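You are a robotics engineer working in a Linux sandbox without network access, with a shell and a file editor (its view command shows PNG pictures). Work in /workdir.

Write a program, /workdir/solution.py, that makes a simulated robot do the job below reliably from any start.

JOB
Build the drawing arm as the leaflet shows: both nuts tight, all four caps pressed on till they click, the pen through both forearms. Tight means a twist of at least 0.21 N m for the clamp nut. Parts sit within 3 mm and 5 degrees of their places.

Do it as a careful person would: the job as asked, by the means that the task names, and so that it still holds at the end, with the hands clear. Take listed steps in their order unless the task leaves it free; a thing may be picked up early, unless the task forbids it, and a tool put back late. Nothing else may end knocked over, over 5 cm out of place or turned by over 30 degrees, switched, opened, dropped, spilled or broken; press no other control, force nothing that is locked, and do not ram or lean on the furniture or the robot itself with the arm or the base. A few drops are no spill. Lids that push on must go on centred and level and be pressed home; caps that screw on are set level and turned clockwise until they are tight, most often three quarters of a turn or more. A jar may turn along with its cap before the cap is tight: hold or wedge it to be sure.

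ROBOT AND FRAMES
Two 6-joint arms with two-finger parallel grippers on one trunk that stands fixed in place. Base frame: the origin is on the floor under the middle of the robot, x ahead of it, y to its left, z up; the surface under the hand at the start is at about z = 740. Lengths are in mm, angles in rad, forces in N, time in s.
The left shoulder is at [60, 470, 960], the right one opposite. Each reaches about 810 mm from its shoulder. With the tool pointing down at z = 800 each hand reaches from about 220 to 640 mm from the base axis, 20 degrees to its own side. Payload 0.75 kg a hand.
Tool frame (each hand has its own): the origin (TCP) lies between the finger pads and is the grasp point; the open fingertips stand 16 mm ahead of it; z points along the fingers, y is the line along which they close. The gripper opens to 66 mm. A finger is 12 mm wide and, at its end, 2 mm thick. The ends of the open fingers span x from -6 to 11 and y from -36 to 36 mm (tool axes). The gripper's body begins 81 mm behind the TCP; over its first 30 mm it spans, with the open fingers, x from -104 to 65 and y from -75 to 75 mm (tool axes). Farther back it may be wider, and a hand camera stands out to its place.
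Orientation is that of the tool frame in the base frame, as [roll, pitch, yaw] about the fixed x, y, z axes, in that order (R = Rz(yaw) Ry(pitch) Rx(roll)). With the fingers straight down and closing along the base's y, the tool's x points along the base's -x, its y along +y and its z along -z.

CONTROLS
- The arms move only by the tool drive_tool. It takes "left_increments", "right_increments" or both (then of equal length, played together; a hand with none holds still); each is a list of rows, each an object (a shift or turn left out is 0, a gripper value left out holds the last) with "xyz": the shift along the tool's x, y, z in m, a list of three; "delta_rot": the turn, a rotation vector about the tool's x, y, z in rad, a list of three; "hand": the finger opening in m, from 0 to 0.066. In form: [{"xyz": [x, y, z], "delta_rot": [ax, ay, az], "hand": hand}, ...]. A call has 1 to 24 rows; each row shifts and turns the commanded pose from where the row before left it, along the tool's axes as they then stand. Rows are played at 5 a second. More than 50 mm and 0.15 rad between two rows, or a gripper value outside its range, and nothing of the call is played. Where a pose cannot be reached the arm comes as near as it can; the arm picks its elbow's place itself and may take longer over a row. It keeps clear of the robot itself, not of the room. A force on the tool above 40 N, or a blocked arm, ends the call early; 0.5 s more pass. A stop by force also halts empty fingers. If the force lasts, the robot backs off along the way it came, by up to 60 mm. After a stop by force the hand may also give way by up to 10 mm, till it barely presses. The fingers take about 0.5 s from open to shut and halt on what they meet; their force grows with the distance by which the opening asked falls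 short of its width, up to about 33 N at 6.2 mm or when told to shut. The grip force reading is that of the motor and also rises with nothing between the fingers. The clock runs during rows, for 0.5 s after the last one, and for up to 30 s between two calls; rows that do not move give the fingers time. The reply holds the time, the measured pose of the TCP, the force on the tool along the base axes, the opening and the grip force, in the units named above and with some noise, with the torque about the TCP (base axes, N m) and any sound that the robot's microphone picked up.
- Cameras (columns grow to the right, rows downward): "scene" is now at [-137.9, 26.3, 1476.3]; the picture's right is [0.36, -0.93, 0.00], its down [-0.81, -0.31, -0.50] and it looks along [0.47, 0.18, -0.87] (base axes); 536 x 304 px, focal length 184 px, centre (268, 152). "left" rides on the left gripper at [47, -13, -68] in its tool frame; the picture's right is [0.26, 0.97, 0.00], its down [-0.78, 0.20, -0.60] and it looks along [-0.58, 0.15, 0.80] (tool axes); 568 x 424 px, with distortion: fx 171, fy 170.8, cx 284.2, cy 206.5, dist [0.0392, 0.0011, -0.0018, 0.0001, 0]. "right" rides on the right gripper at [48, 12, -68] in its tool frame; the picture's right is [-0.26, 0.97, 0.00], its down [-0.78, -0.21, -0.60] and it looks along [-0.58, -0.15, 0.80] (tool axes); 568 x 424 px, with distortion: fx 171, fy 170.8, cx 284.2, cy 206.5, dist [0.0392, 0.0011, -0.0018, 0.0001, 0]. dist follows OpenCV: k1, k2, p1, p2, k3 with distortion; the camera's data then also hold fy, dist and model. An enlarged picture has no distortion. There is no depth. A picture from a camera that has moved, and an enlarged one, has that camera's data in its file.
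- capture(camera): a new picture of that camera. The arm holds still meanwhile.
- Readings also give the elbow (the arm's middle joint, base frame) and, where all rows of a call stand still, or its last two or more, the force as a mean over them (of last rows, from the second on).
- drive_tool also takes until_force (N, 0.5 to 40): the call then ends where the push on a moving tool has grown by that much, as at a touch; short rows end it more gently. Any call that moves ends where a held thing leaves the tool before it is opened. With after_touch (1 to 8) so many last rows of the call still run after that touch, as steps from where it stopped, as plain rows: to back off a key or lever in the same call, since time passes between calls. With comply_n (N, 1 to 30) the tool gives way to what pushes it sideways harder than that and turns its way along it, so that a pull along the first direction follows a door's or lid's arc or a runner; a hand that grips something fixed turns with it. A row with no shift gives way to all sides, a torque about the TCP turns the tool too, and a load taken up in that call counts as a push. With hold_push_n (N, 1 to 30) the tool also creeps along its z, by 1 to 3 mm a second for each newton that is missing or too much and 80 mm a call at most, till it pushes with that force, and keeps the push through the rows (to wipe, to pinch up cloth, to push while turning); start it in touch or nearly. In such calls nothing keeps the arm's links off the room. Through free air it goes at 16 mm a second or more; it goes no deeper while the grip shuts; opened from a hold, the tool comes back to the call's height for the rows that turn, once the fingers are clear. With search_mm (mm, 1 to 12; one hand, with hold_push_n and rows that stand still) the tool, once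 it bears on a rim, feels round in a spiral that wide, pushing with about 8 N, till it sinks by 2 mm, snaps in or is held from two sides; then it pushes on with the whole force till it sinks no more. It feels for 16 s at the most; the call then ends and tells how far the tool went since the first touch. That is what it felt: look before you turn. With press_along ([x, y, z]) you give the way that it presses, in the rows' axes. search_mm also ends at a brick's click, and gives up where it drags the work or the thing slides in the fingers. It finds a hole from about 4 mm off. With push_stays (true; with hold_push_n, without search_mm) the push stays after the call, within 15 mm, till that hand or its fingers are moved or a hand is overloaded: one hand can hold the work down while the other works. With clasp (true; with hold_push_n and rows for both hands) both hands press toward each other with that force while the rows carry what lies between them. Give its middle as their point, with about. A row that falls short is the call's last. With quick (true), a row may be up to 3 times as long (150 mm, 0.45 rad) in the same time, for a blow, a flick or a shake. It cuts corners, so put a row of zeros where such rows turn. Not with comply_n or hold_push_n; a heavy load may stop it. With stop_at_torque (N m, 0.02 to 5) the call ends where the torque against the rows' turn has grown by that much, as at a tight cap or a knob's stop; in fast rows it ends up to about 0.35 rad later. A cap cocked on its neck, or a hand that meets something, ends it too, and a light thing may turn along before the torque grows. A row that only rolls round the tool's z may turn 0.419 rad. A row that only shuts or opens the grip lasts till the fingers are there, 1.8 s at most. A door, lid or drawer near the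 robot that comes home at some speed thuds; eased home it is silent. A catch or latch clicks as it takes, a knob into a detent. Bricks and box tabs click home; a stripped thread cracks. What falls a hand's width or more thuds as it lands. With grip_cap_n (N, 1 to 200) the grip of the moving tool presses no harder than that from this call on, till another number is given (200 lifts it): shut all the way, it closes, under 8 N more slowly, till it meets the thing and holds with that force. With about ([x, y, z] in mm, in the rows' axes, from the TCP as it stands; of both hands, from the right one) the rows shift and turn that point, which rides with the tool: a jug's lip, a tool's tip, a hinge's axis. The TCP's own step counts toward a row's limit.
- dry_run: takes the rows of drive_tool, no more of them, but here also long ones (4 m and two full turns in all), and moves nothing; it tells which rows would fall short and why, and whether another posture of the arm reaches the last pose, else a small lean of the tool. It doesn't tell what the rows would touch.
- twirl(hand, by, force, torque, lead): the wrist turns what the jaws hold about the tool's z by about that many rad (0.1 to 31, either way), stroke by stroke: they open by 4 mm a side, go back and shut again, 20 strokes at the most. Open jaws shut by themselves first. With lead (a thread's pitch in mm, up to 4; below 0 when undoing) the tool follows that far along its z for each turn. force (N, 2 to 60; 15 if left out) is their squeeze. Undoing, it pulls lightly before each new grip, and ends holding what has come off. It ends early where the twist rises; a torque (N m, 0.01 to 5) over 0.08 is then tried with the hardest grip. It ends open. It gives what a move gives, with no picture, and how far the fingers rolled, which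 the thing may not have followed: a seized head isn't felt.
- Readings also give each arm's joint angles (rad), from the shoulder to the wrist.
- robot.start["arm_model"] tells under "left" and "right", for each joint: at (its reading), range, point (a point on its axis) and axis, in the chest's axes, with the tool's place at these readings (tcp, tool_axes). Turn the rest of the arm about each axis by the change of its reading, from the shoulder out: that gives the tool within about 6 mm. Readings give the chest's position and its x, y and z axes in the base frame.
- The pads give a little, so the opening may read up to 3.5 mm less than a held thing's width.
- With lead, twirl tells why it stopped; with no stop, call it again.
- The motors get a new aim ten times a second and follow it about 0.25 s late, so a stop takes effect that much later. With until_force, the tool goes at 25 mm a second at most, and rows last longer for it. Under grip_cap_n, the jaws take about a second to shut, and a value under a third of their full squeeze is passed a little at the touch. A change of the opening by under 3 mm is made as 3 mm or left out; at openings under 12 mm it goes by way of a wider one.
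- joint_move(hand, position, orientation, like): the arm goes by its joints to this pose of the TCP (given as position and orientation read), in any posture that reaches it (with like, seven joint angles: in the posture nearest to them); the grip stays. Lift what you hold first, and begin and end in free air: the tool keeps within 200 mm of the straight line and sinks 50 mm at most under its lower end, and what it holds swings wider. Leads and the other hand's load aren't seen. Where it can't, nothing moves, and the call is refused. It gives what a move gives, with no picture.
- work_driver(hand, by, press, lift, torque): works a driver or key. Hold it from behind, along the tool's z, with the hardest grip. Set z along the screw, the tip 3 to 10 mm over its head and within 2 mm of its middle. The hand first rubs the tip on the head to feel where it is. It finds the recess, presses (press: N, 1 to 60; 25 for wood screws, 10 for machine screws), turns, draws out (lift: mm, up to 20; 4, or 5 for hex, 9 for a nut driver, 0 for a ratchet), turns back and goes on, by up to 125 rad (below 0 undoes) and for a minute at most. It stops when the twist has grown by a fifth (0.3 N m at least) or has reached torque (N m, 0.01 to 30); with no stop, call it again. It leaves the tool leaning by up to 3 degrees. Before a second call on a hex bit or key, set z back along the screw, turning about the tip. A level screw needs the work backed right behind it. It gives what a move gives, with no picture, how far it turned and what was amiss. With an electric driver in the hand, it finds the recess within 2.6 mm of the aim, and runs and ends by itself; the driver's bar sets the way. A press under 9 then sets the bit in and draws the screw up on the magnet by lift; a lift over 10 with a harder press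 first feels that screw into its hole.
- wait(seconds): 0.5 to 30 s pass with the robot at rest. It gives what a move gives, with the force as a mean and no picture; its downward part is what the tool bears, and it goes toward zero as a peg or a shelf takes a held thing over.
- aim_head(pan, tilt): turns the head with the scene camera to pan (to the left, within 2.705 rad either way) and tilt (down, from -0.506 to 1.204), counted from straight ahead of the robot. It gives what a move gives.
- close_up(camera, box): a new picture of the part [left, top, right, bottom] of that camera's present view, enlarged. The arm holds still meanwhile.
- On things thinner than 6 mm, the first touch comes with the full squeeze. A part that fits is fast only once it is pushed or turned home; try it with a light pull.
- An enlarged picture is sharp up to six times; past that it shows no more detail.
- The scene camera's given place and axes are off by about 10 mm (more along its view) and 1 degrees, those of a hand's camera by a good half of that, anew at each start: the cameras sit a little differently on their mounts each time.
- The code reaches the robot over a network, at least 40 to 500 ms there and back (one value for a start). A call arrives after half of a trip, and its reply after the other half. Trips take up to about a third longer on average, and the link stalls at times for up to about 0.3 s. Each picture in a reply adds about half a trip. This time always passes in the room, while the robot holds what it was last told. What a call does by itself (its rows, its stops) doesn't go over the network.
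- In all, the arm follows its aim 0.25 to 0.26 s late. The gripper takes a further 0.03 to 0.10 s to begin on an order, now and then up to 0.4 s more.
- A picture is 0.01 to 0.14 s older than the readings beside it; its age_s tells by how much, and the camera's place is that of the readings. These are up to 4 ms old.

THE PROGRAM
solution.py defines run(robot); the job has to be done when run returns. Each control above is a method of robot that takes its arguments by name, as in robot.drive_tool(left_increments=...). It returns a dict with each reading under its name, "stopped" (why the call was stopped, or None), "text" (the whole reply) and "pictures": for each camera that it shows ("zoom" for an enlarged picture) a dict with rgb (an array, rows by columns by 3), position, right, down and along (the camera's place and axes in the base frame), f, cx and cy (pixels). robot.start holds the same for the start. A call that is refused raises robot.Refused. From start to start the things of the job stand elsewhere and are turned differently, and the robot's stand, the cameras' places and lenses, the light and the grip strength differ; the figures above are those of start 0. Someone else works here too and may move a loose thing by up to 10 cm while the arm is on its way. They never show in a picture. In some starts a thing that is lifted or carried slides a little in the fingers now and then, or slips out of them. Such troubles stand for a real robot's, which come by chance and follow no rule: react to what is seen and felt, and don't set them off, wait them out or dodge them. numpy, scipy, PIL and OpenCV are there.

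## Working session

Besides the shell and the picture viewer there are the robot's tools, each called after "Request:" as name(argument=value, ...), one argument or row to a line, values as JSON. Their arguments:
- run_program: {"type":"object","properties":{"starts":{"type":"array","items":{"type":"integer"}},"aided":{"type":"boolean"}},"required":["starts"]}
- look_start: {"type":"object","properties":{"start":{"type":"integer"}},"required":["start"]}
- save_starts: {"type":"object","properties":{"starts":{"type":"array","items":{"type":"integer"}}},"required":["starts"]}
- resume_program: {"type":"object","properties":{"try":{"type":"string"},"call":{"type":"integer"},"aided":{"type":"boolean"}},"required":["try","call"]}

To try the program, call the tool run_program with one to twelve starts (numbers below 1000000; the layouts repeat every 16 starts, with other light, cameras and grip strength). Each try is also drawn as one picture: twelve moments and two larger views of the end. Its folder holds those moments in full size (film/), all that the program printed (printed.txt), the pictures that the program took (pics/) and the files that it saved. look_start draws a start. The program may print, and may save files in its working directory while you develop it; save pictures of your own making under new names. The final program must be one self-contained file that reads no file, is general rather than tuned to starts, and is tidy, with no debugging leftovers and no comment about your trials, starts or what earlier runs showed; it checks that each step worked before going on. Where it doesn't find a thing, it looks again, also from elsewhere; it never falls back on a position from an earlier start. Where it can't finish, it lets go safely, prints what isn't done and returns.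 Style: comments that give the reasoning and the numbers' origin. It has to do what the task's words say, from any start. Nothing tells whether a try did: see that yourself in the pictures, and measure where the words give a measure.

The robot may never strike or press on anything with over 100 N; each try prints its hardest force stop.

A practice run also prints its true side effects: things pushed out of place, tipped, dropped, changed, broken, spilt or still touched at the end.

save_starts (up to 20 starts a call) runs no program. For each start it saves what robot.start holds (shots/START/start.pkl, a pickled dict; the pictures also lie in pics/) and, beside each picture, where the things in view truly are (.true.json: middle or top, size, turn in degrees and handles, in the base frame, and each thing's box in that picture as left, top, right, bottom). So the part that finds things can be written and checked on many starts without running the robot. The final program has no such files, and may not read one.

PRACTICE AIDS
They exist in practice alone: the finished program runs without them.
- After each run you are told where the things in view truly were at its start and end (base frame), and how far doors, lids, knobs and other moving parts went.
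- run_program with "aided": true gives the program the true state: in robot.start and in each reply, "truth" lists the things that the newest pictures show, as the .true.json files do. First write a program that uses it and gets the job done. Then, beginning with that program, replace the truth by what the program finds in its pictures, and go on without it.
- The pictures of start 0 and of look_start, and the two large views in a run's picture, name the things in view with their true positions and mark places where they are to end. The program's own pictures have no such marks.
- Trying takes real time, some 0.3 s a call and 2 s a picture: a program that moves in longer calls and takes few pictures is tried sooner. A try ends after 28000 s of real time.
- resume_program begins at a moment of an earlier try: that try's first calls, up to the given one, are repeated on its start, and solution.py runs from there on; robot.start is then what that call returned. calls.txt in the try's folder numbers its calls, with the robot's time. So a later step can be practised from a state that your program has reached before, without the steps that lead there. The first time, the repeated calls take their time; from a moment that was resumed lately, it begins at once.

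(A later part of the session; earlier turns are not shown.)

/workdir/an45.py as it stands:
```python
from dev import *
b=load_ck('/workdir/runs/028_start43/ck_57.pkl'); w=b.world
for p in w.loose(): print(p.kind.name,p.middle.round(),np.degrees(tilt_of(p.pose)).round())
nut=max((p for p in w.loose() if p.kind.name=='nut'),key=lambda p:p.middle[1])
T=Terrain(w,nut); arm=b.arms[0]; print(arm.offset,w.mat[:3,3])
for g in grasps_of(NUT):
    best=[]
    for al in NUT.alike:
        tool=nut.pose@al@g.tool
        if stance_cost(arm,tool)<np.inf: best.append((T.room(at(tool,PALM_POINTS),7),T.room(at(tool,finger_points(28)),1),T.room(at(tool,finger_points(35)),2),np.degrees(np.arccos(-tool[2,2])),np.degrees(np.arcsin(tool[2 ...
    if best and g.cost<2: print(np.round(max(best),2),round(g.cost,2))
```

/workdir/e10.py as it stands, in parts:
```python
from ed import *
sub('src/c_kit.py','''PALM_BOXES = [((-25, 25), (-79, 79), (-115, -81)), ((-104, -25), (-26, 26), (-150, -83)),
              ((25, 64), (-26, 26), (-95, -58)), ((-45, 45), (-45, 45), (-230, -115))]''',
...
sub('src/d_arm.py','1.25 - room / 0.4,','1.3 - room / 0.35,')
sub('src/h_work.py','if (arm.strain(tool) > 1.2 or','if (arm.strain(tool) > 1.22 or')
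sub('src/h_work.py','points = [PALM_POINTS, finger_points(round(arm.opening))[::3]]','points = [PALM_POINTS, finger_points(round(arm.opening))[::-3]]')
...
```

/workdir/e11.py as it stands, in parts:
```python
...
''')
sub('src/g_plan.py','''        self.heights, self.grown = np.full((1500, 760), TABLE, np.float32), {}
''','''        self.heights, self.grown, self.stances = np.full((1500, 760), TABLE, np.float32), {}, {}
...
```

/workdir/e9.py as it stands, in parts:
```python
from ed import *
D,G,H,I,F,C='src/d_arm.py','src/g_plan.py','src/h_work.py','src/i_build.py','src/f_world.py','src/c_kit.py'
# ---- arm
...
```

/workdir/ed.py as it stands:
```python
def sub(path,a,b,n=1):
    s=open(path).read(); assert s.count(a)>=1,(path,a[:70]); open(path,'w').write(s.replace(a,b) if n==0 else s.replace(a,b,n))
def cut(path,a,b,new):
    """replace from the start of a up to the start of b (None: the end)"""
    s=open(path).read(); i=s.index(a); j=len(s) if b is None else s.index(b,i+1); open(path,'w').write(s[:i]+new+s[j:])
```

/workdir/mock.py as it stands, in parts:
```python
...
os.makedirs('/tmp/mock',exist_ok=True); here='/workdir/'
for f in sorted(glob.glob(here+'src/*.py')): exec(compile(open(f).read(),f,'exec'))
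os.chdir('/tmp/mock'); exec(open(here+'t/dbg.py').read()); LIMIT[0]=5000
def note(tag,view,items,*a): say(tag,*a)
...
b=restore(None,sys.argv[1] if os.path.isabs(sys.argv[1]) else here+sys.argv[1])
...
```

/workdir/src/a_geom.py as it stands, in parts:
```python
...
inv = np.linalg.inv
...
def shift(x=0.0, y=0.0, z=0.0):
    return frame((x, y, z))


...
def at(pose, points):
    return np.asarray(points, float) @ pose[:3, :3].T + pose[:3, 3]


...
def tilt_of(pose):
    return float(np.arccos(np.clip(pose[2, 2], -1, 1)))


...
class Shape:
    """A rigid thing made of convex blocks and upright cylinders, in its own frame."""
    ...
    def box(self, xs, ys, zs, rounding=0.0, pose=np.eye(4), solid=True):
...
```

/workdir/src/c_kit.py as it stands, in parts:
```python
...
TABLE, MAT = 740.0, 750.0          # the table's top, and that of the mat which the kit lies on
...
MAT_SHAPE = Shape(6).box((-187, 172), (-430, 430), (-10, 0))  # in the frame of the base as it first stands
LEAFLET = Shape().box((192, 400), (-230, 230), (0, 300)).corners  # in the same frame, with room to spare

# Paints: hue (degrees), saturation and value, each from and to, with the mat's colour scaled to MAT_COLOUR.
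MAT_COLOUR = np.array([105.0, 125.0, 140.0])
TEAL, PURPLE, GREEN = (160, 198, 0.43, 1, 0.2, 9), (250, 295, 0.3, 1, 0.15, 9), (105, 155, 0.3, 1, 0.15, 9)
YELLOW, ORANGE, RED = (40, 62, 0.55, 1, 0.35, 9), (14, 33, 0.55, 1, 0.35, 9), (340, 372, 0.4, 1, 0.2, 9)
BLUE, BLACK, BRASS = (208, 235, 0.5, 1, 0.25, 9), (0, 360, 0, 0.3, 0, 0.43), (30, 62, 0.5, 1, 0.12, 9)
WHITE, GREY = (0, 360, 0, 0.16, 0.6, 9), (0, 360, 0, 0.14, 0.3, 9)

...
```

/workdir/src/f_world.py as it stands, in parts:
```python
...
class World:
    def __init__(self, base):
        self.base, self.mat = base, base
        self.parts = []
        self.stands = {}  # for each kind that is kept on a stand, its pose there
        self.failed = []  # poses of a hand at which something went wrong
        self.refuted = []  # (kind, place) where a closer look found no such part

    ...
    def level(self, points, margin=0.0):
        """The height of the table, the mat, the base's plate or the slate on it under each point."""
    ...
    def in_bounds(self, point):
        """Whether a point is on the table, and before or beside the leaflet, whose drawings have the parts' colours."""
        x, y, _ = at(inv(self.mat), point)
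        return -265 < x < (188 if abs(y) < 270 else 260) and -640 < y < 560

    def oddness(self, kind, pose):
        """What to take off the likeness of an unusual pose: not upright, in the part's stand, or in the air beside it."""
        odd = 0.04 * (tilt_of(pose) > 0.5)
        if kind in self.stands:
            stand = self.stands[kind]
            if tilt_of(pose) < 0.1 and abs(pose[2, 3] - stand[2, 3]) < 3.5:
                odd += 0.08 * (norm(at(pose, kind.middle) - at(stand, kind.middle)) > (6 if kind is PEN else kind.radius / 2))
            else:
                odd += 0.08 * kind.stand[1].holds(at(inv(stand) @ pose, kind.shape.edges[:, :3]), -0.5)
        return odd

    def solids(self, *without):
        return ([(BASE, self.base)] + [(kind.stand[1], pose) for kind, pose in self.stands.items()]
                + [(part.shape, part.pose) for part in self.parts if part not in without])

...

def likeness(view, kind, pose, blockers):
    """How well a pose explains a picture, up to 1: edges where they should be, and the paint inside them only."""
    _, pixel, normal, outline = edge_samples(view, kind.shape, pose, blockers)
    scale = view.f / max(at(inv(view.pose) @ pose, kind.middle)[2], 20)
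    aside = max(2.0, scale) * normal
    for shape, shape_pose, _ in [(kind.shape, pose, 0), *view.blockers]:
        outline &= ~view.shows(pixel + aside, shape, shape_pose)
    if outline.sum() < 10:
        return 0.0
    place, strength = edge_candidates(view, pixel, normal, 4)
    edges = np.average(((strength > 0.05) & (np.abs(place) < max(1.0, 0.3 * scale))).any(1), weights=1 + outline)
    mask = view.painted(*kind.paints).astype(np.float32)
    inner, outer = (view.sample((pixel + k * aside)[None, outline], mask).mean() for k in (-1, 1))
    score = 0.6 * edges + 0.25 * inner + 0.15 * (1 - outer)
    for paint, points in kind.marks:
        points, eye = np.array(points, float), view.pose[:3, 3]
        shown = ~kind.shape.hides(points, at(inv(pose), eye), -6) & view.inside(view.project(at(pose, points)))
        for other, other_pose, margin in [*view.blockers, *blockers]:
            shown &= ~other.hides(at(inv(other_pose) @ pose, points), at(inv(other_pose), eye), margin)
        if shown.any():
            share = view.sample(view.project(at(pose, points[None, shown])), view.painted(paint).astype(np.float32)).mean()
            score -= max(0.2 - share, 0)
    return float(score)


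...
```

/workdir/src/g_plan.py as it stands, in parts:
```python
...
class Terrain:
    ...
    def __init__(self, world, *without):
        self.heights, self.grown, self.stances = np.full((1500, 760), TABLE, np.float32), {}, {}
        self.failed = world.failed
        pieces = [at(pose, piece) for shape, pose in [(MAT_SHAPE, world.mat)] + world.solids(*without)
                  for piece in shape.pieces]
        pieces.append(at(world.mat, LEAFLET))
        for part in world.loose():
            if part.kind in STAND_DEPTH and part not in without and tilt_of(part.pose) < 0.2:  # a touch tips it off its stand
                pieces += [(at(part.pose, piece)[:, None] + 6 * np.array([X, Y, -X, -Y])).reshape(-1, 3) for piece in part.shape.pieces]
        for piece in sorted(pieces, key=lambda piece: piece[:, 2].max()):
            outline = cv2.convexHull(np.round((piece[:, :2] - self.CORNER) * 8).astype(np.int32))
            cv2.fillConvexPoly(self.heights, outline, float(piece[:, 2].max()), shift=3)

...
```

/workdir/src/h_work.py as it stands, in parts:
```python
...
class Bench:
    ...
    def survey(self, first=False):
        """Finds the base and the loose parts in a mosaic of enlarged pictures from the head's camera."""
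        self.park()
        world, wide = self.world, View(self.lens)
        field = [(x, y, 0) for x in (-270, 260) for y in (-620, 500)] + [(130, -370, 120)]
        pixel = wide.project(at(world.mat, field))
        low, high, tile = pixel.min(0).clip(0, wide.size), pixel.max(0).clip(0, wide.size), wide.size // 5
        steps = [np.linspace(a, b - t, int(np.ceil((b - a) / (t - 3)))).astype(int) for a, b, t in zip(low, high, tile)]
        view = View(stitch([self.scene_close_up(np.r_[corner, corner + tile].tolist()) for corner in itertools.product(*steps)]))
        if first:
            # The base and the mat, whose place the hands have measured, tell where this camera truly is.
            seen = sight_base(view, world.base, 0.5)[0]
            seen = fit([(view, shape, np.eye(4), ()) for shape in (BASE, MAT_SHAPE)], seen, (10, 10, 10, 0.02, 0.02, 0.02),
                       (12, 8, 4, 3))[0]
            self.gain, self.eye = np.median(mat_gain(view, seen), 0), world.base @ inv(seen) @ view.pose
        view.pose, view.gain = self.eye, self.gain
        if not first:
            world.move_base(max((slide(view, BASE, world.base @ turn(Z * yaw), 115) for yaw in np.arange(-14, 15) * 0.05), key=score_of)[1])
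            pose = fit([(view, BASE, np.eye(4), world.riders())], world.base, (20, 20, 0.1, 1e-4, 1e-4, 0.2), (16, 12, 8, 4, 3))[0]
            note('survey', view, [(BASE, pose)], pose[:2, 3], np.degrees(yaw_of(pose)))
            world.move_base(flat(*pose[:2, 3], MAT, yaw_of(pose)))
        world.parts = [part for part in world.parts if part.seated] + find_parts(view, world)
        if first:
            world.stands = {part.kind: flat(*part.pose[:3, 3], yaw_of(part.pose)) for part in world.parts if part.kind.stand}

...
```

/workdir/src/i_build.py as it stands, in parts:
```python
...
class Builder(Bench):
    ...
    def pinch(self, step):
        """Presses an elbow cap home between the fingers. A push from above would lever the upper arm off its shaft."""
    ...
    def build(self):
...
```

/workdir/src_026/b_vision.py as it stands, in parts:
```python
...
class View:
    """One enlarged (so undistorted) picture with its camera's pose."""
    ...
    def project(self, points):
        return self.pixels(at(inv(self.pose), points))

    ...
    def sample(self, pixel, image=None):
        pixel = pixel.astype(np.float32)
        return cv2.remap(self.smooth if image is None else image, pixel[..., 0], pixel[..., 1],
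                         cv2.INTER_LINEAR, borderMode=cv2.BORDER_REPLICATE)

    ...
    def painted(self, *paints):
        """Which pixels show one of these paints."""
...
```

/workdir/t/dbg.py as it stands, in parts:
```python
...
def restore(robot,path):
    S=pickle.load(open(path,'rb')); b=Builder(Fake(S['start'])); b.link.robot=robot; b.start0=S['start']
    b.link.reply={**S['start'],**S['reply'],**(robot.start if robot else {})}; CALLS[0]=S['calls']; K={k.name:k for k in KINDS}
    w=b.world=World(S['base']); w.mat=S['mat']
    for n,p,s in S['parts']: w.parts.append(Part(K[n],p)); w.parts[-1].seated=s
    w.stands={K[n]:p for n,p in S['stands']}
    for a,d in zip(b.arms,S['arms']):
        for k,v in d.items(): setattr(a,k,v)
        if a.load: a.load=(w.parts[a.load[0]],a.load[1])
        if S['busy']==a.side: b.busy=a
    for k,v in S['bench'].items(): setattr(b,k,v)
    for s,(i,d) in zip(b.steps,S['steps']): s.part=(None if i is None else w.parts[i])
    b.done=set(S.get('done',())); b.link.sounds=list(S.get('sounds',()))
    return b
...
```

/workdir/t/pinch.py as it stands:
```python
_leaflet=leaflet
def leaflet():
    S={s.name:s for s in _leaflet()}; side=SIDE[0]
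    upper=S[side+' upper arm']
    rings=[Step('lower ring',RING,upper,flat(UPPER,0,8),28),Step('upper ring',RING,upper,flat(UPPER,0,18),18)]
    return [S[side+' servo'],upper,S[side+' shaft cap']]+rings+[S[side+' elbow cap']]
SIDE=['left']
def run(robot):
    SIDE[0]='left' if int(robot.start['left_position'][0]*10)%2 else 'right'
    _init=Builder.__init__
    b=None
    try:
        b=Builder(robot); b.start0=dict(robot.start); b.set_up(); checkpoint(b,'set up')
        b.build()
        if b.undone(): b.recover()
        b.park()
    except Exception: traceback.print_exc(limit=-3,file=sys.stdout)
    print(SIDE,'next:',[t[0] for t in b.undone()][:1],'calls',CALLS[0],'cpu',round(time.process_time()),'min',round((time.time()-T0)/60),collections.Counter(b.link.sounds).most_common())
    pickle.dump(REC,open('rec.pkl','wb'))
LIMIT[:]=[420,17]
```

View /workdir/v/a.png

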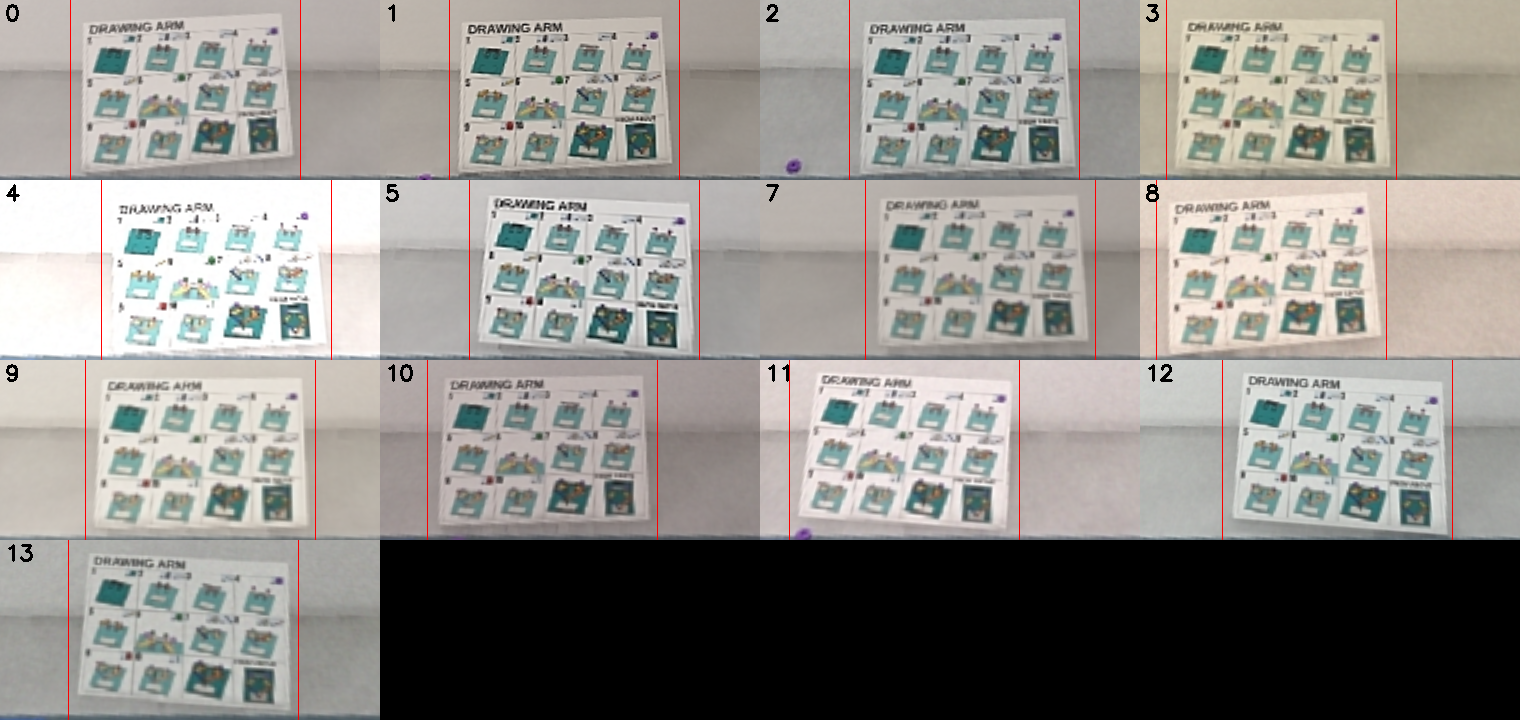

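```bash
cd /workdir && cat > e12.py <<'EOF'
from ed import *
cut('src/c_kit.py','LEAFLET = ','\n\n# Paints','''# The leaflet (A3) stands behind the mat and leans back; these steps in the same frame take it in with room to spare.
LEAFLET = functools.reduce(lambda shape, z: shape.box((192 + 0.4 * z, 400), (-230, 230), (z, z + 25)), range(0, 300, 25), Shape(99))''')
sub('src/c_kit.py',"WHITE, GREY = (0, 360, 0, 0.16, 0.6, 9), (0, 360, 0, 0.14, 0.3, 9)","WHITE, GREY, PRINTED_TEAL = (0, 360, 0, 0.16, 0.6, 9), (0, 360, 0, 0.14, 0.3, 9), (150, 200, 0.2, 1, 0.1, 9)")
sub('src/f_world.py','self.base, self.mat = base, base\n','self.base = self.mat = self.leaflet = base\n')
sub('src/f_world.py','''        return -265 < x < (188 if abs(y) < 270 else 260) and -640 < y < 560''','''        return -265 < x < (195 if abs(at(inv(self.leaflet), point)[1]) < 230 else 260) and -640 < y < 560''')
sub('src/f_world.py','''def likeness(view''','''def find_leaflet(view, mat):
    """How far along the mat's far edge the leaflet stands: in the middle of the drawings of the base on it."""
    places = np.arange(-400, 400, 2.0)
    points = at(mat, [[(218 + 0.3 * z, y, z) for y in places] for z in range(20, 190, 2)])
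    places = places[view.sample(view.project(points), view.painted(PRINTED_TEAL)).sum(0) > 3]
    return mat @ shift(y=(places.min() + places.max()) / 2 if len(places) else 0)


def likeness(view''')
sub('src/g_plan.py','''[(MAT_SHAPE, world.mat)] + world.solids(*without)
                  for piece in shape.pieces]
        pieces.append(at(world.mat, LEAFLET))
''','''[(MAT_SHAPE, world.mat), (LEAFLET, world.leaflet)] + world.solids(*without)
                  for piece in shape.pieces]
''')
sub('src/h_work.py','''@ inv(seen) @ view.pose
''','''@ inv(seen) @ view.pose
            wide.pose, wide.gain = self.eye, self.gain
            world.leaflet = find_leaflet(wide, world.mat)
''')
sub('t/dbg.py',"w.mat=S['mat']\n","w.mat=S['mat']; v=View(S['bench']['lens'],S['bench']['gain']); v.pose=S['bench']['eye']; w.leaflet=find_leaflet(v,w.mat)\n")
EOF
python3 e12.py; python3 an45.py | tail -n +18 | head -8; ls runs | grep -E "^02[0-8]" | tr '\n' ' '
```

```text
[0.37 1.33 0.82] [473.88  47.8  750.  ]
[-51.52 -15.67 -25.29   5.     5.  ] 0.35
[-122.55   -5.94   -5.94    4.99   -4.99] 0.35
[-49.93 -12.16 -23.7    5.     5.  ] 0.54
[-120.96   -4.34   -4.34    4.99   -4.99] 0.54
[-48.33 -10.56 -22.11   5.     5.  ] 0.73
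[-94.37 -22.11 -34.54   4.98  -4.98] 0.73
[-22.08  -6.34  -6.34   9.99   9.99] 0.7
020_start11 020_start2 020_start7 021_start11 021_start2 021_start5 021_start7 022_start11 023_start11 024_start11 025_start0 025_start11 025_start12 025_start2 025_start4 025_start7 026_start16 026_start17 026_start18 026_start19 026_start20 026_start21 026_start23 026_start24 026_start25 026_start26 026_start29 026_start44 027_start0 028_start32 028_start34 028_start37 028_start39 028_start42 028_start43 
```

```bash
cd /workdir && python3 - <<'EOF'
from ed import *
sub('src/f_world.py','''not upright, in the part's stand, or in the air beside it."""
        odd = 0.04 * (tilt_of(pose) > 0.5)
''','''not upright, sunk in the mat or the part's stand, or in the air."""
        corners = at(pose, kind.shape.corners)
        odd = 0.04 * (tilt_of(pose) > 0.5) + 0.08 * ((np.minimum(self.level(corners, -4), MAT) - corners[:, 2]).max() > 6)
''')
sub('t/pinch.py','+rings+','+')
sub('t/pinch.py',"SIDE[0]='left' if int(robot.start['left_position'][0]*10)%2 else 'right'","SIDE[0]='left' if int(robot.start['right_position'][0]*10)%2 else 'right'")
sub('t/pinch.py',"        b.build()\n","        b.done.add(b.tasks[0][0]); b.build()\n")
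sub('t/pinch.py',"LIMIT[:]=[420,17]","LIMIT[:]=[300,15]")
EOF
python3 build.py t/dbg.py t/pinch.py
cat > mockall.sh <<'EOF'
#!/bin/bash
# mock every layout from its set-up checkpoint
cd /workdir; rm -rf /tmp/mocksrc; cp -r src /tmp/mocksrc
for d in "$@"; do
 ck=$(ls runs/$d/ck_*.pkl | sort -t_ -k3 -n | head -1)
 echo "== $d"; MOCKSRC=/tmp/mocksrc nice -n 19 timeout 600 python3 mock.py $ck 2>&1 | sed -E 's/\[[^]]*\] [0-9]+ [0-9]+ \|//g; s/ move / /g' | tr -d '\n' | cut -c1-1800; echo
done
EOF
chmod +x mockall.sh; sed -i "s#glob.glob(here+'src/\*.py')#glob.glob(os.environ.get('MOCKSRC',here+'src')+'/*.py')#" mock.py
(./mockall.sh 026_start16 026_start17 026_start18 026_start19 026_start20 026_start21 026_start23 026_start24 026_start25 026_start26 026_start29 026_start44 > /tmp/mockall.txt 2>&1 &) ; (top -b -d 20 -n 40 | grep -A14 "^top" > /tmp/top.txt &)
```

```text
(no output)
```

Request:
run_program(
  starts=[44,33,34,37],
)

```text
start 44: the program ran to its end; ended at 420 s after 185 calls; force stops 0; side effects: none; picture: runs/029_start44/film.png
truly, at the start (base frame, mm): drawing slate middle [315.0, 150.0, 761.0], turned -90.0 degrees; servo motor middle [408.0, 54.0, 780.0], turned -128.0 degrees; upper arm middle [435.0, 247.0, 768.0], turned -90.0 degrees; spacer ring middle [265.0, -250.0, 755.0], turned 60.0 degrees; footed forearm middle [515.0, 231.0, 775.0], turned -90.0 degrees; servo motor middle [282.0, -295.0, 780.0], turned 66.0 degrees; upper arm middle [380.0, 247.0, 768.0], turned -90.0 degrees; spacer ring middle [370.0, -400.0, 755.0], turned -90.0 degrees; plain forearm middle [445.0, -354.0, 763.0], turned -90.0 degrees; clamp bar middle [525.0, -340.0, 762.0], turned -90.0 degrees; felt pen middle [524.0, -470.0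, 802.0], turned -90.0 degrees; shaft cap middle [312.0, 37.0, 756.0], turned 130.0 degrees; elbow cap middle [305.0, -400.0, 756.0], turned -90.0 degrees; clamp nut middle [497.0, 64.0, 757.0], turned -64.0 degrees; elbow cap middle [374.0, -558.0, 746.0], turned 37.0 degrees; clamp nut middle [445.0, -470.0, 757.0], turned -90.0 degrees
truly, at the end (base frame, mm): drawing slate middle [315.0, 150.0, 761.0], turned -90.0 degrees; servo motor middle [475.0, -71.0, 790.0], turned -90.0 degrees; upper arm middle [435.0, 247.0, 768.0], turned -90.0 degrees; spacer ring middle [265.0, -250.0, 755.0], turned 60.0 degrees; footed forearm middle [515.0, 231.0, 775.0], turned -90.0 degrees; servo motor middle [282.0, -295.0, 780.0], turned 66.0 degrees; upper arm middle [442.0, -47.0, 815.0], turned 135.0 degrees; spacer ring middle [370.0, -400.0, 755.0], turned -90.0 degrees; plain forearm middle [445.0, -354.0, 763.0], turned -90.0 degrees; clamp bar middle [525.0, -340.0, 762.0], turned -90.0 degrees; felt pen middle [524.0, -470.0, 802.0], turned -90.0 degrees; shaft cap middle [312.0, 37.0, 756.0], turned 129.0 degrees; elbow cap middle [419.0, -24.0, 832.0], turned 168.0 degrees; clamp nut middle [497.0, 64.0, 757.0], turned -64.0 degrees; shaft cap middle [465.0, -70.0, 819.0], turned -2.0 degrees; elbow cap middle [374.0, -558.0, 746.0], turned 37.0 degrees
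['left'] next: [] calls 185 cpu 64 min 9 [('snap', 2)]

start 33: the program ran to its end; ended at 712 s after 270 calls; force stops 0; side effects: none; picture: runs/029_start33/film.png
truly, at the start (base frame, mm): drawing slate middle [365.0, 250.0, 761.0], turned -90.0 degrees; servo motor middle [481.0, 260.0, 780.0], turned 44.0 degrees; upper arm middle [485.0, 347.0, 768.0], turned -90.0 degrees; spacer ring middle [463.0, -135.0, 755.0], turned -165.0 degrees; footed forearm middle [565.0, 331.0, 775.0], turned -90.0 degrees; servo motor middle [351.0, -185.0, 780.0], turned -80.0 degrees; upper arm middle [430.0, 347.0, 768.0], turned -90.0 degrees; spacer ring middle [420.0, -300.0, 755.0], turned -90.0 degrees; plain forearm middle [495.0, -254.0, 763.0], turned -90.0 degrees; clamp bar middle [575.0, -240.0, 762.0], turned -90.0 degrees; felt pen middle [574.0, -370.0, 802.0], turned -90.0 degrees; shaft cap middle [359.0, 142.0, 756.0], turned -111.0 degrees; elbow cap middle [258.0, -306.0, 746.0], turned -11.0 degrees; clamp nut middle [621.0, 270.0, 757.0], turned -85.0 degrees; shaft cap middle [304.0, 77.0, 756.0], turned 149.0 degrees; elbow cap middle [355.0, -350.0, 756.0], turned -90.0 degrees
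truly, at the end (base frame, mm): drawing slate middle [365.0, 250.0, 761.0], turned -90.0 degrees; servo motor middle [518.0, 39.0, 790.0], turned -89.0 degrees; spacer ring middle [463.0, -135.0, 755.0], turned -165.0 degrees; footed forearm middle [565.0, 332.0, 775.0], turned -90.0 degrees; servo motor middle [351.0, -185.0, 780.0], turned -80.0 degrees; upper arm middle [485.0, 62.0, 815.0], turned 135.0 degrees; spacer ring middle [420.0, -300.0, 755.0], turned -90.0 degrees; plain forearm middle [495.0, -253.0, 763.0], turned -90.0 degrees; clamp bar middle [575.0, -240.0, 762.0], turned -90.0 degrees; shaft cap middle [508.0, 39.0, 819.0], turned -171.0 degrees; elbow cap middle [461.0, 41.0, 767.0], turned -58.0 degrees; clamp nut middle [621.0, 270.0, 757.0], turned -85.0 degrees; shaft cap middle [304.0, 77.0, 756.0], turned 149.0 degrees; elbow cap middle [355.0, -350.0, 756.0], turned -90.0 degrees; clamp nut middle [502.0, -462.0, 747.0], turned 85.0 degrees; plotter base middle [466.0, 9.0, 784.0], turned -89.0 degrees
101 TROUBLE fit the left servo: the servo has turned in the hand
246 TROUBLE fit the left elbow cap: the left elbow cap is not in its place
Traceback (most recent call last):
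  File "solution.py", line 819, in play
    self.send(rows, last, **options)
    ~~~~~~~~~^^^^^^^^^^^^^^^^^^^^^^^
  File "solution.py", line 823, in send
    reply = self.link.call('drive_tool', **{self.side + '_increments': rows[first:first + 24]}, **options)
  File "solution.py", line 2465, in _counted
    if OWN[0]>LIMIT[0] or time.time()-T0>60*LIMIT[1]: raise SystemError('guard: out of calls or time')
                                                      ^^^^^^^^^^^^^^^^^^^^^^^^^^^^^^^^^^^^^^^^^^^^^^^^
SystemError: guard: out of calls or time
['left'] next: ['fit the left elbow cap'] calls 271 cpu 105 min 15 [('snap', 1)]

start 34: the program ran to its end; ended at 606 s after 274 calls; force stops 0; side effects: none; picture: runs/029_start34/film.png
truly, at the start (base frame, mm): drawing slate middle [365.0, 250.0, 761.0], turned -90.0 degrees; servo motor middle [313.0, 34.0, 780.0], turned 159.0 degrees; upper arm middle [485.0, 347.0, 768.0], turned -90.0 degrees; spacer ring middle [308.0, -133.0, 755.0], turned 150.0 degrees; footed forearm middle [565.0, 331.0, 775.0], turned -90.0 degrees; servo motor middle [439.0, -199.0, 780.0], turned 87.0 degrees; upper arm middle [430.0, 347.0, 768.0], turned -90.0 degrees; spacer ring middle [521.0, -467.0, 745.0], turned 100.0 degrees; plain forearm middle [495.0, -254.0, 763.0], turned -90.0 degrees; clamp bar middle [575.0, -240.0, 762.0], turned -90.0 degrees; felt pen middle [574.0, -370.0, 802.0], turned -90.0 degrees; shaft cap middle [361.0, 168.0, 756.0], turned 156.0 degrees; elbow cap middle [355.0, -300.0, 756.0], turned -90.0 degrees; clamp nut middle [671.0, 304.0, 747.0], turned -83.0 degrees; shaft cap middle [480.0, 183.0, 756.0], turned -20.0 degrees; elbow cap middle [314.0, -451.0,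 746.0], turned -10.0 degrees
truly, at the end (base frame, mm): drawing slate middle [365.0, 250.0, 761.0], turned -89.0 degrees; servo motor middle [314.0, 34.0, 780.0], turned 159.0 degrees; upper arm middle [485.0, 348.0, 768.0], turned -90.0 degrees; spacer ring middle [308.0, -133.0, 755.0], turned 150.0 degrees; footed forearm middle [565.0, 332.0, 775.0], turned -90.0 degrees; servo motor middle [525.0, -29.0, 790.0], turned -90.0 degrees; upper arm middle [492.0, -53.0, 815.0], turned -135.0 degrees; spacer ring middle [521.0, -467.0, 745.0], turned 100.0 degrees; plain forearm middle [495.0, -253.0, 763.0], turned -90.0 degrees; clamp bar middle [575.0, -240.0, 762.0], turned -90.0 degrees; felt pen middle [574.0, -370.0, 802.0], turned -90.0 degrees; shaft cap middle [515.0, -29.0, 819.0], turned -155.0 degrees; elbow cap middle [469.0, -76.0, 832.0], turned 143.0 degrees; clamp nut middle [671.0, 304.0, 747.0], turned -83.0 degrees; shaft cap middle [480.0, 183.0, 756.0], turned -20.0 degrees; elbow cap middle [474.0, -66.0, 812.0], turned 153.0 degrees
201 TROUBLE press the right elbow cap home: the right elbow cap is not where it was
247 TROUBLE press the right elbow cap home: the right elbow cap is not where it was
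['right'] next: [] calls 274 cpu 146 min 13 [('snap', 2)]

start 37: the program ran to its end; ended at 562 s after 234 calls; force stops 0; side effects: none; picture: runs/029_start37/film.png
truly, at the start (base frame, mm): drawing slate middle [365.0, 200.0, 761.0], turned -90.0 degrees; servo motor middle [435.0, 134.0, 780.0], turned 94.0 degrees; upper arm middle [485.0, 297.0, 768.0], turned -90.0 degrees; spacer ring middle [268.0, -17.0, 748.0], turned 100.0 degrees; footed forearm middle [565.0, 281.0, 775.0], turned -90.0 degrees; servo motor middle [424.0, -219.0, 780.0], turned 158.0 degrees; upper arm middle [430.0, 297.0, 768.0], turned -90.0 degrees; spacer ring middle [623.0, -505.0, 745.0], turned -49.0 degrees; plain forearm middle [495.0, -304.0, 763.0], turned -90.0 degrees; clamp bar middle [575.0, -290.0, 762.0], turned -90.0 degrees; felt pen middle [574.0, -420.0, 802.0], turned -90.0 degrees; shaft cap middle [339.0, 87.0, 756.0], turned -58.0 degrees; clamp nut middle [582.0, 189.0, 757.0], turned -174.0 degrees; shaft cap middle [457.0, 224.0, 756.0], turned -134.0 degrees; elbow cap middle [403.0, -534.0, 746.0], turned 145.0 degrees; clamp nut middle [495.0, -420.0, 757.0], turned -90.0 degrees
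truly, at the end (base frame, mm): drawing slate middle [365.0, 200.0, 761.0], turned -90.0 degrees; servo motor middle [523.0, -21.0, 790.0], turned -90.0 degrees; upper arm middle [479.0, 300.0, 768.0], turned -99.0 degrees; spacer ring middle [268.0, -17.0, 748.0], turned 100.0 degrees; footed forearm middle [565.0, 282.0, 775.0], turned -90.0 degrees; servo motor middle [424.0, -219.0, 780.0], turned 158.0 degrees; upper arm middle [490.0, 2.0, 815.0], turned 135.0 degrees; spacer ring middle [623.0, -505.0, 745.0], turned -49.0 degrees; plain forearm middle [495.0, -303.0, 763.0], turned -90.0 degrees; clamp bar middle [575.0, -290.0, 762.0], turned -90.0 degrees; felt pen middle [574.0, -420.0, 802.0], turned -90.0 degrees; shaft cap middle [339.0, 87.0, 756.0], turned -58.0 degrees; elbow cap middle [466.0, 25.0, 832.0], turned 145.0 degrees; clamp nut middle [582.0, 189.0, 757.0], turned -174.0 degrees; shaft cap middle [513.0, -22.0, 819.0], turned -59.0 degrees; elbow cap middle [403.0, -534.0, 746.0], turned 145.0 degrees
['left'] next: [] calls 234 cpu 64 min 12 [('snap', 2)]
```

```bash
cd /workdir; for s in 44 34 37; do echo == $s; sed -n '/TASK fit the .* elbow cap/,$p' runs/029_start$s/log.txt | grep -v -E " (base|room|inspect|settled|grip|carrier|load) " | cut -c1-130; done; head -60 /tmp/top.txt | cut -c1-110 | tail -32
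```

```text
== 44
145 TASK fit the left elbow cap
159 move right True 0.80 lean 12.57 [0.0 0.0 6.5] 31 31
166 sunk [-0.2 -0.6 7.2] lag 0.00 push -1.51
167 sunk [0.5 -0.2 4.3] lag 1.75 push -0.77
168 sunk [0.2 0.1 1.4] lag 2.89 push 0.84
169 sunk [-0.0 1.0 -3.3] lag 0.00 push -0.17
172 after 0.94 [-0.3 -1.1 0.2] [1.8 -3.2]
172 CHECKPOINT fit the left elbow cap t 384 cpu 63
172 TASK press the left elbow cap home
173 pinch left [424.5 -19.3 821.5] [44.0 48.4 96.6 -44.9 -46.2 114.8] [2.5 -9.4 -2.4]
177 elbow 0.52 0.91 [-0.1 0.6 0.2 0.2 0.0 -0.1]
178 pointing [-0.9 0.2 0.1]
179 pointing [-0.2 -0.7 -0.9]
180 HEARD snap
180 pinched 40.50 [-0.1 0.8 2.0] 1
181 pinch
183 backed [-1.0 1.6 -3.6]
185 CHECKPOINT press the left elbow cap home t 420 cpu 64
== 34
165 TASK fit the right elbow cap
177 move right True 0.74 lean 20.89 [0.0 0.0 6.5] 31 31
185 sunk [1.0 -0.5 8.3] lag 0.00 push -0.37
186 sunk [0.9 1.3 4.2] lag 1.67 push 0.79
187 sunk [1.0 1.2 1.9] lag 3.38 push 1.69
188 rubbed [-0.0 -0.0 0.4] 3.82
191 after 0.50 [-2.1 -1.1 -0.2] [2.5 6.8]
191 CHECKPOINT fit the right elbow cap t 409 cpu 63
191 TASK press the right elbow cap home
193 resync [12.6 -12.9 0.9 -8.7 -3.3 11.9] [-1.5 12.6 2.4 5.8 -3.1 -2.7]
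194 pinch right [463.6 -84.2 822.2] [35.5 42.9 111.0 -33.0 -54.5 99.7] [4.7 8.5 -2.4]
198 elbow 0.58 0.29 [-1.1 -0.7 -1.5 -0.1 0.1 0.0]
199 backed [-0.3 -0.4 -1.6]
201 TROUBLE press the right elbow cap home: the right elbow cap is not where it was
213 survey [466.7 1.0] 0.29
213 TASK fit the right elbow cap
222 move right True 0.50 lean -12.94 [0.0 0.0 6.5] 31 31
231 sunk [0.4 1.0 10.9] lag 1.05 push 1.30
232 sunk [0.5 -0.5 6.4] lag 0.00 push 0.93
233 sunk [1.1 -0.4 2.6] lag 0.00 push 2.11
234 sunk [0.7 -0.8 -1.2] lag 0.00 push 0.04
237 after 0.94 [1.1 1.0 0.1] [2.2 1.5]
237 CHECKPOINT fit the right elbow cap t 508 cpu 109
237 TASK press the right elbow cap home
239 pinch right [462.8 -84.0 822.4] [35.8 42.6 111.3 -32.3 -53.8 99.2] [4.8 8.4 -2.4]
244 elbow 0.61 0.50 [-1.0 -0.7 -1.5 -0.1 -0.0 -0.2]
245 backed [0.4 -1.5 -1.1]
247 TROUBLE press the right elbow cap home: the right elbow cap is not where it was
259 survey [466.9 1.1] 0.29
259 TASK fit the right elbow cap
261 CHECKPOINT fit the right elbow cap t 568 cpu 145
261 TASK press the right elbow cap home
262 pinch right [462.5 -84.1 821.7] [35.8 42.7 111.4 -32.2 -54.1 99.0] [4.8 8.4 -2.4]
267 elbow 0.64 0.89 [-1.8 -1.1 -0.1 -0.3 0.3 -0.3]
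268 pointing [-0.3 -0.6 -0.3]
269 HEARD snap
269 pinched 41.60 [-0.2 -1.3 0.5] 1
270 pinch
272 backed [0.1 -0.9 -2.2]
274 CHECKPOINT press the right elbow cap home t 606 cpu 146
== 37
197 TASK fit the left elbow cap
209 move right True 1.23 lean 27.92 [0.0 0.0 6.5] 31 31
216 sunk [-0.1 0.1 9.9] lag 0.00 push -0.39
217 sunk [-0.1 0.3 5.0] lag 0.00 push 0.28
218 sunk [0.2 0.2 0.7] lag 0.00 push 0.18
221 after 0.94 [2.6 -2.4 1.9] [1.7 -0.3]
221 CHECKPOINT fit the left elbow cap t 527 cpu 63
221 TASK press the left elbow cap home
222 pinch left [462.3 27.1 820.3] [53.4 44.8 101.4 43.5 -41.0 -110.0] [8.3 -4.7 -3.0]
226 elbow 0.58 0.82 [2.3 -3.1 -0.5 -0.1 -0.1 -0.3]
227 pointing [0.0 1.4 0.5]
228 pointing [0.0 0.1 -0.2]
229 HEARD snap
229 pinched 40.00 [-0.7 -0.1 0.5] 1
230 pinch
232 backed [-1.0 1.4 -5.5]
234 CHECKPOINT press the left elbow cap home t 562 cpu 64
    2 root      20   0       0      0      0 S   0.0   0.0   0:00.01 kthreadd
    3 root      20   0       0      0      0 S   0.0   0.0   0:00.00 pool_work+
    4 root       0 -20       0      0      0 I   0.0   0.0   0:00.00 kworker/R+
--
top - 17:40:13 up 15:00,  0 users,  load average: 0.55, 0.54, 1.03
Tasks: 84 total, 2 running, 82 sleep, 0 d-sleep, 0 stopped, 0 zombie
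%Cpu(s):  0.3 us,  1.1 sy, 50.3 ni, 47.3 id,  0.0 wa,  0.0 hi,  0.0 si,  0.9 st 
MiB Mem :   3984.7 total,   3356.0 free,    464.0 used,    406.3 buff/cache     
MiB Swap:      0.0 total,      0.0 free,      0.0 used.   3520.8 avail Mem 

  PID USER      PR  NI    VIRT    RES    SHR S  %CPU  %MEM     TIME+ COMMAND
 9181 agent     39  19  586496 118896  55924 R   8.9   2.9   0:01.78 python3.13
  440 root      20   0   27784  22152   5612 S   0.8   0.5   4:08.10 python3.13
 4572 root      20   0       0      0      0 I   0.4   0.0   1:19.70 kdamond.0
    1 root      10 -10   67492  14536  10128 S   0.4   0.4   3:35.02 process_a+
   43 root      39  19       0      0      0 S   0.2   0.0   0:06.34 khugepaged
 8995 root      20   0       0      0      0 I   0.0   0.0   0:00.04 kworker/0+
    2 root      20   0       0      0      0 S   0.0   0.0   0:00.01 kthreadd
    3 root      20   0       0      0      0 S   0.0   0.0   0:00.00 pool_work+
--
top - 17:40:33 up 15:01,  0 users,  load average: 0.68, 0.57, 1.03
Tasks: 84 total, 2 running, 82 sleep, 0 d-sleep, 0 stopped, 0 zombie
%Cpu(s):  0.3 us,  2.1 sy, 48.2 ni, 48.2 id,  0.0 wa,  0.0 hi,  0.0 si,  1.2 st 
MiB Mem :   3984.7 total,   3167.3 free,    652.8 used,    406.2 buff/cache     
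MiB Swap:      0.0 total,      0.0 free,      0.0 used.   3331.9 avail Mem 

  PID USER      PR  NI    VIRT    RES    SHR S  %CPU  %MEM     TIME+ COMMAND
 9181 agent     39  19  815956 348552  56116 R  99.7   8.5   0:21.74 python3.13
  440 root      20   0   27784  22152   5612 S   0.8   0.5   4:08.26 python3.13
    1 root      10 -10   67496  14540  10128 S   0.4   0.4   3:35.10 process_a+
 4572 root      20   0       0      0      0 I   0.4   0.0   1:19.78 kdamond.0
   43 root      39  19       0      0      0 S   0.1   0.0   0:06.36 khugepaged
```

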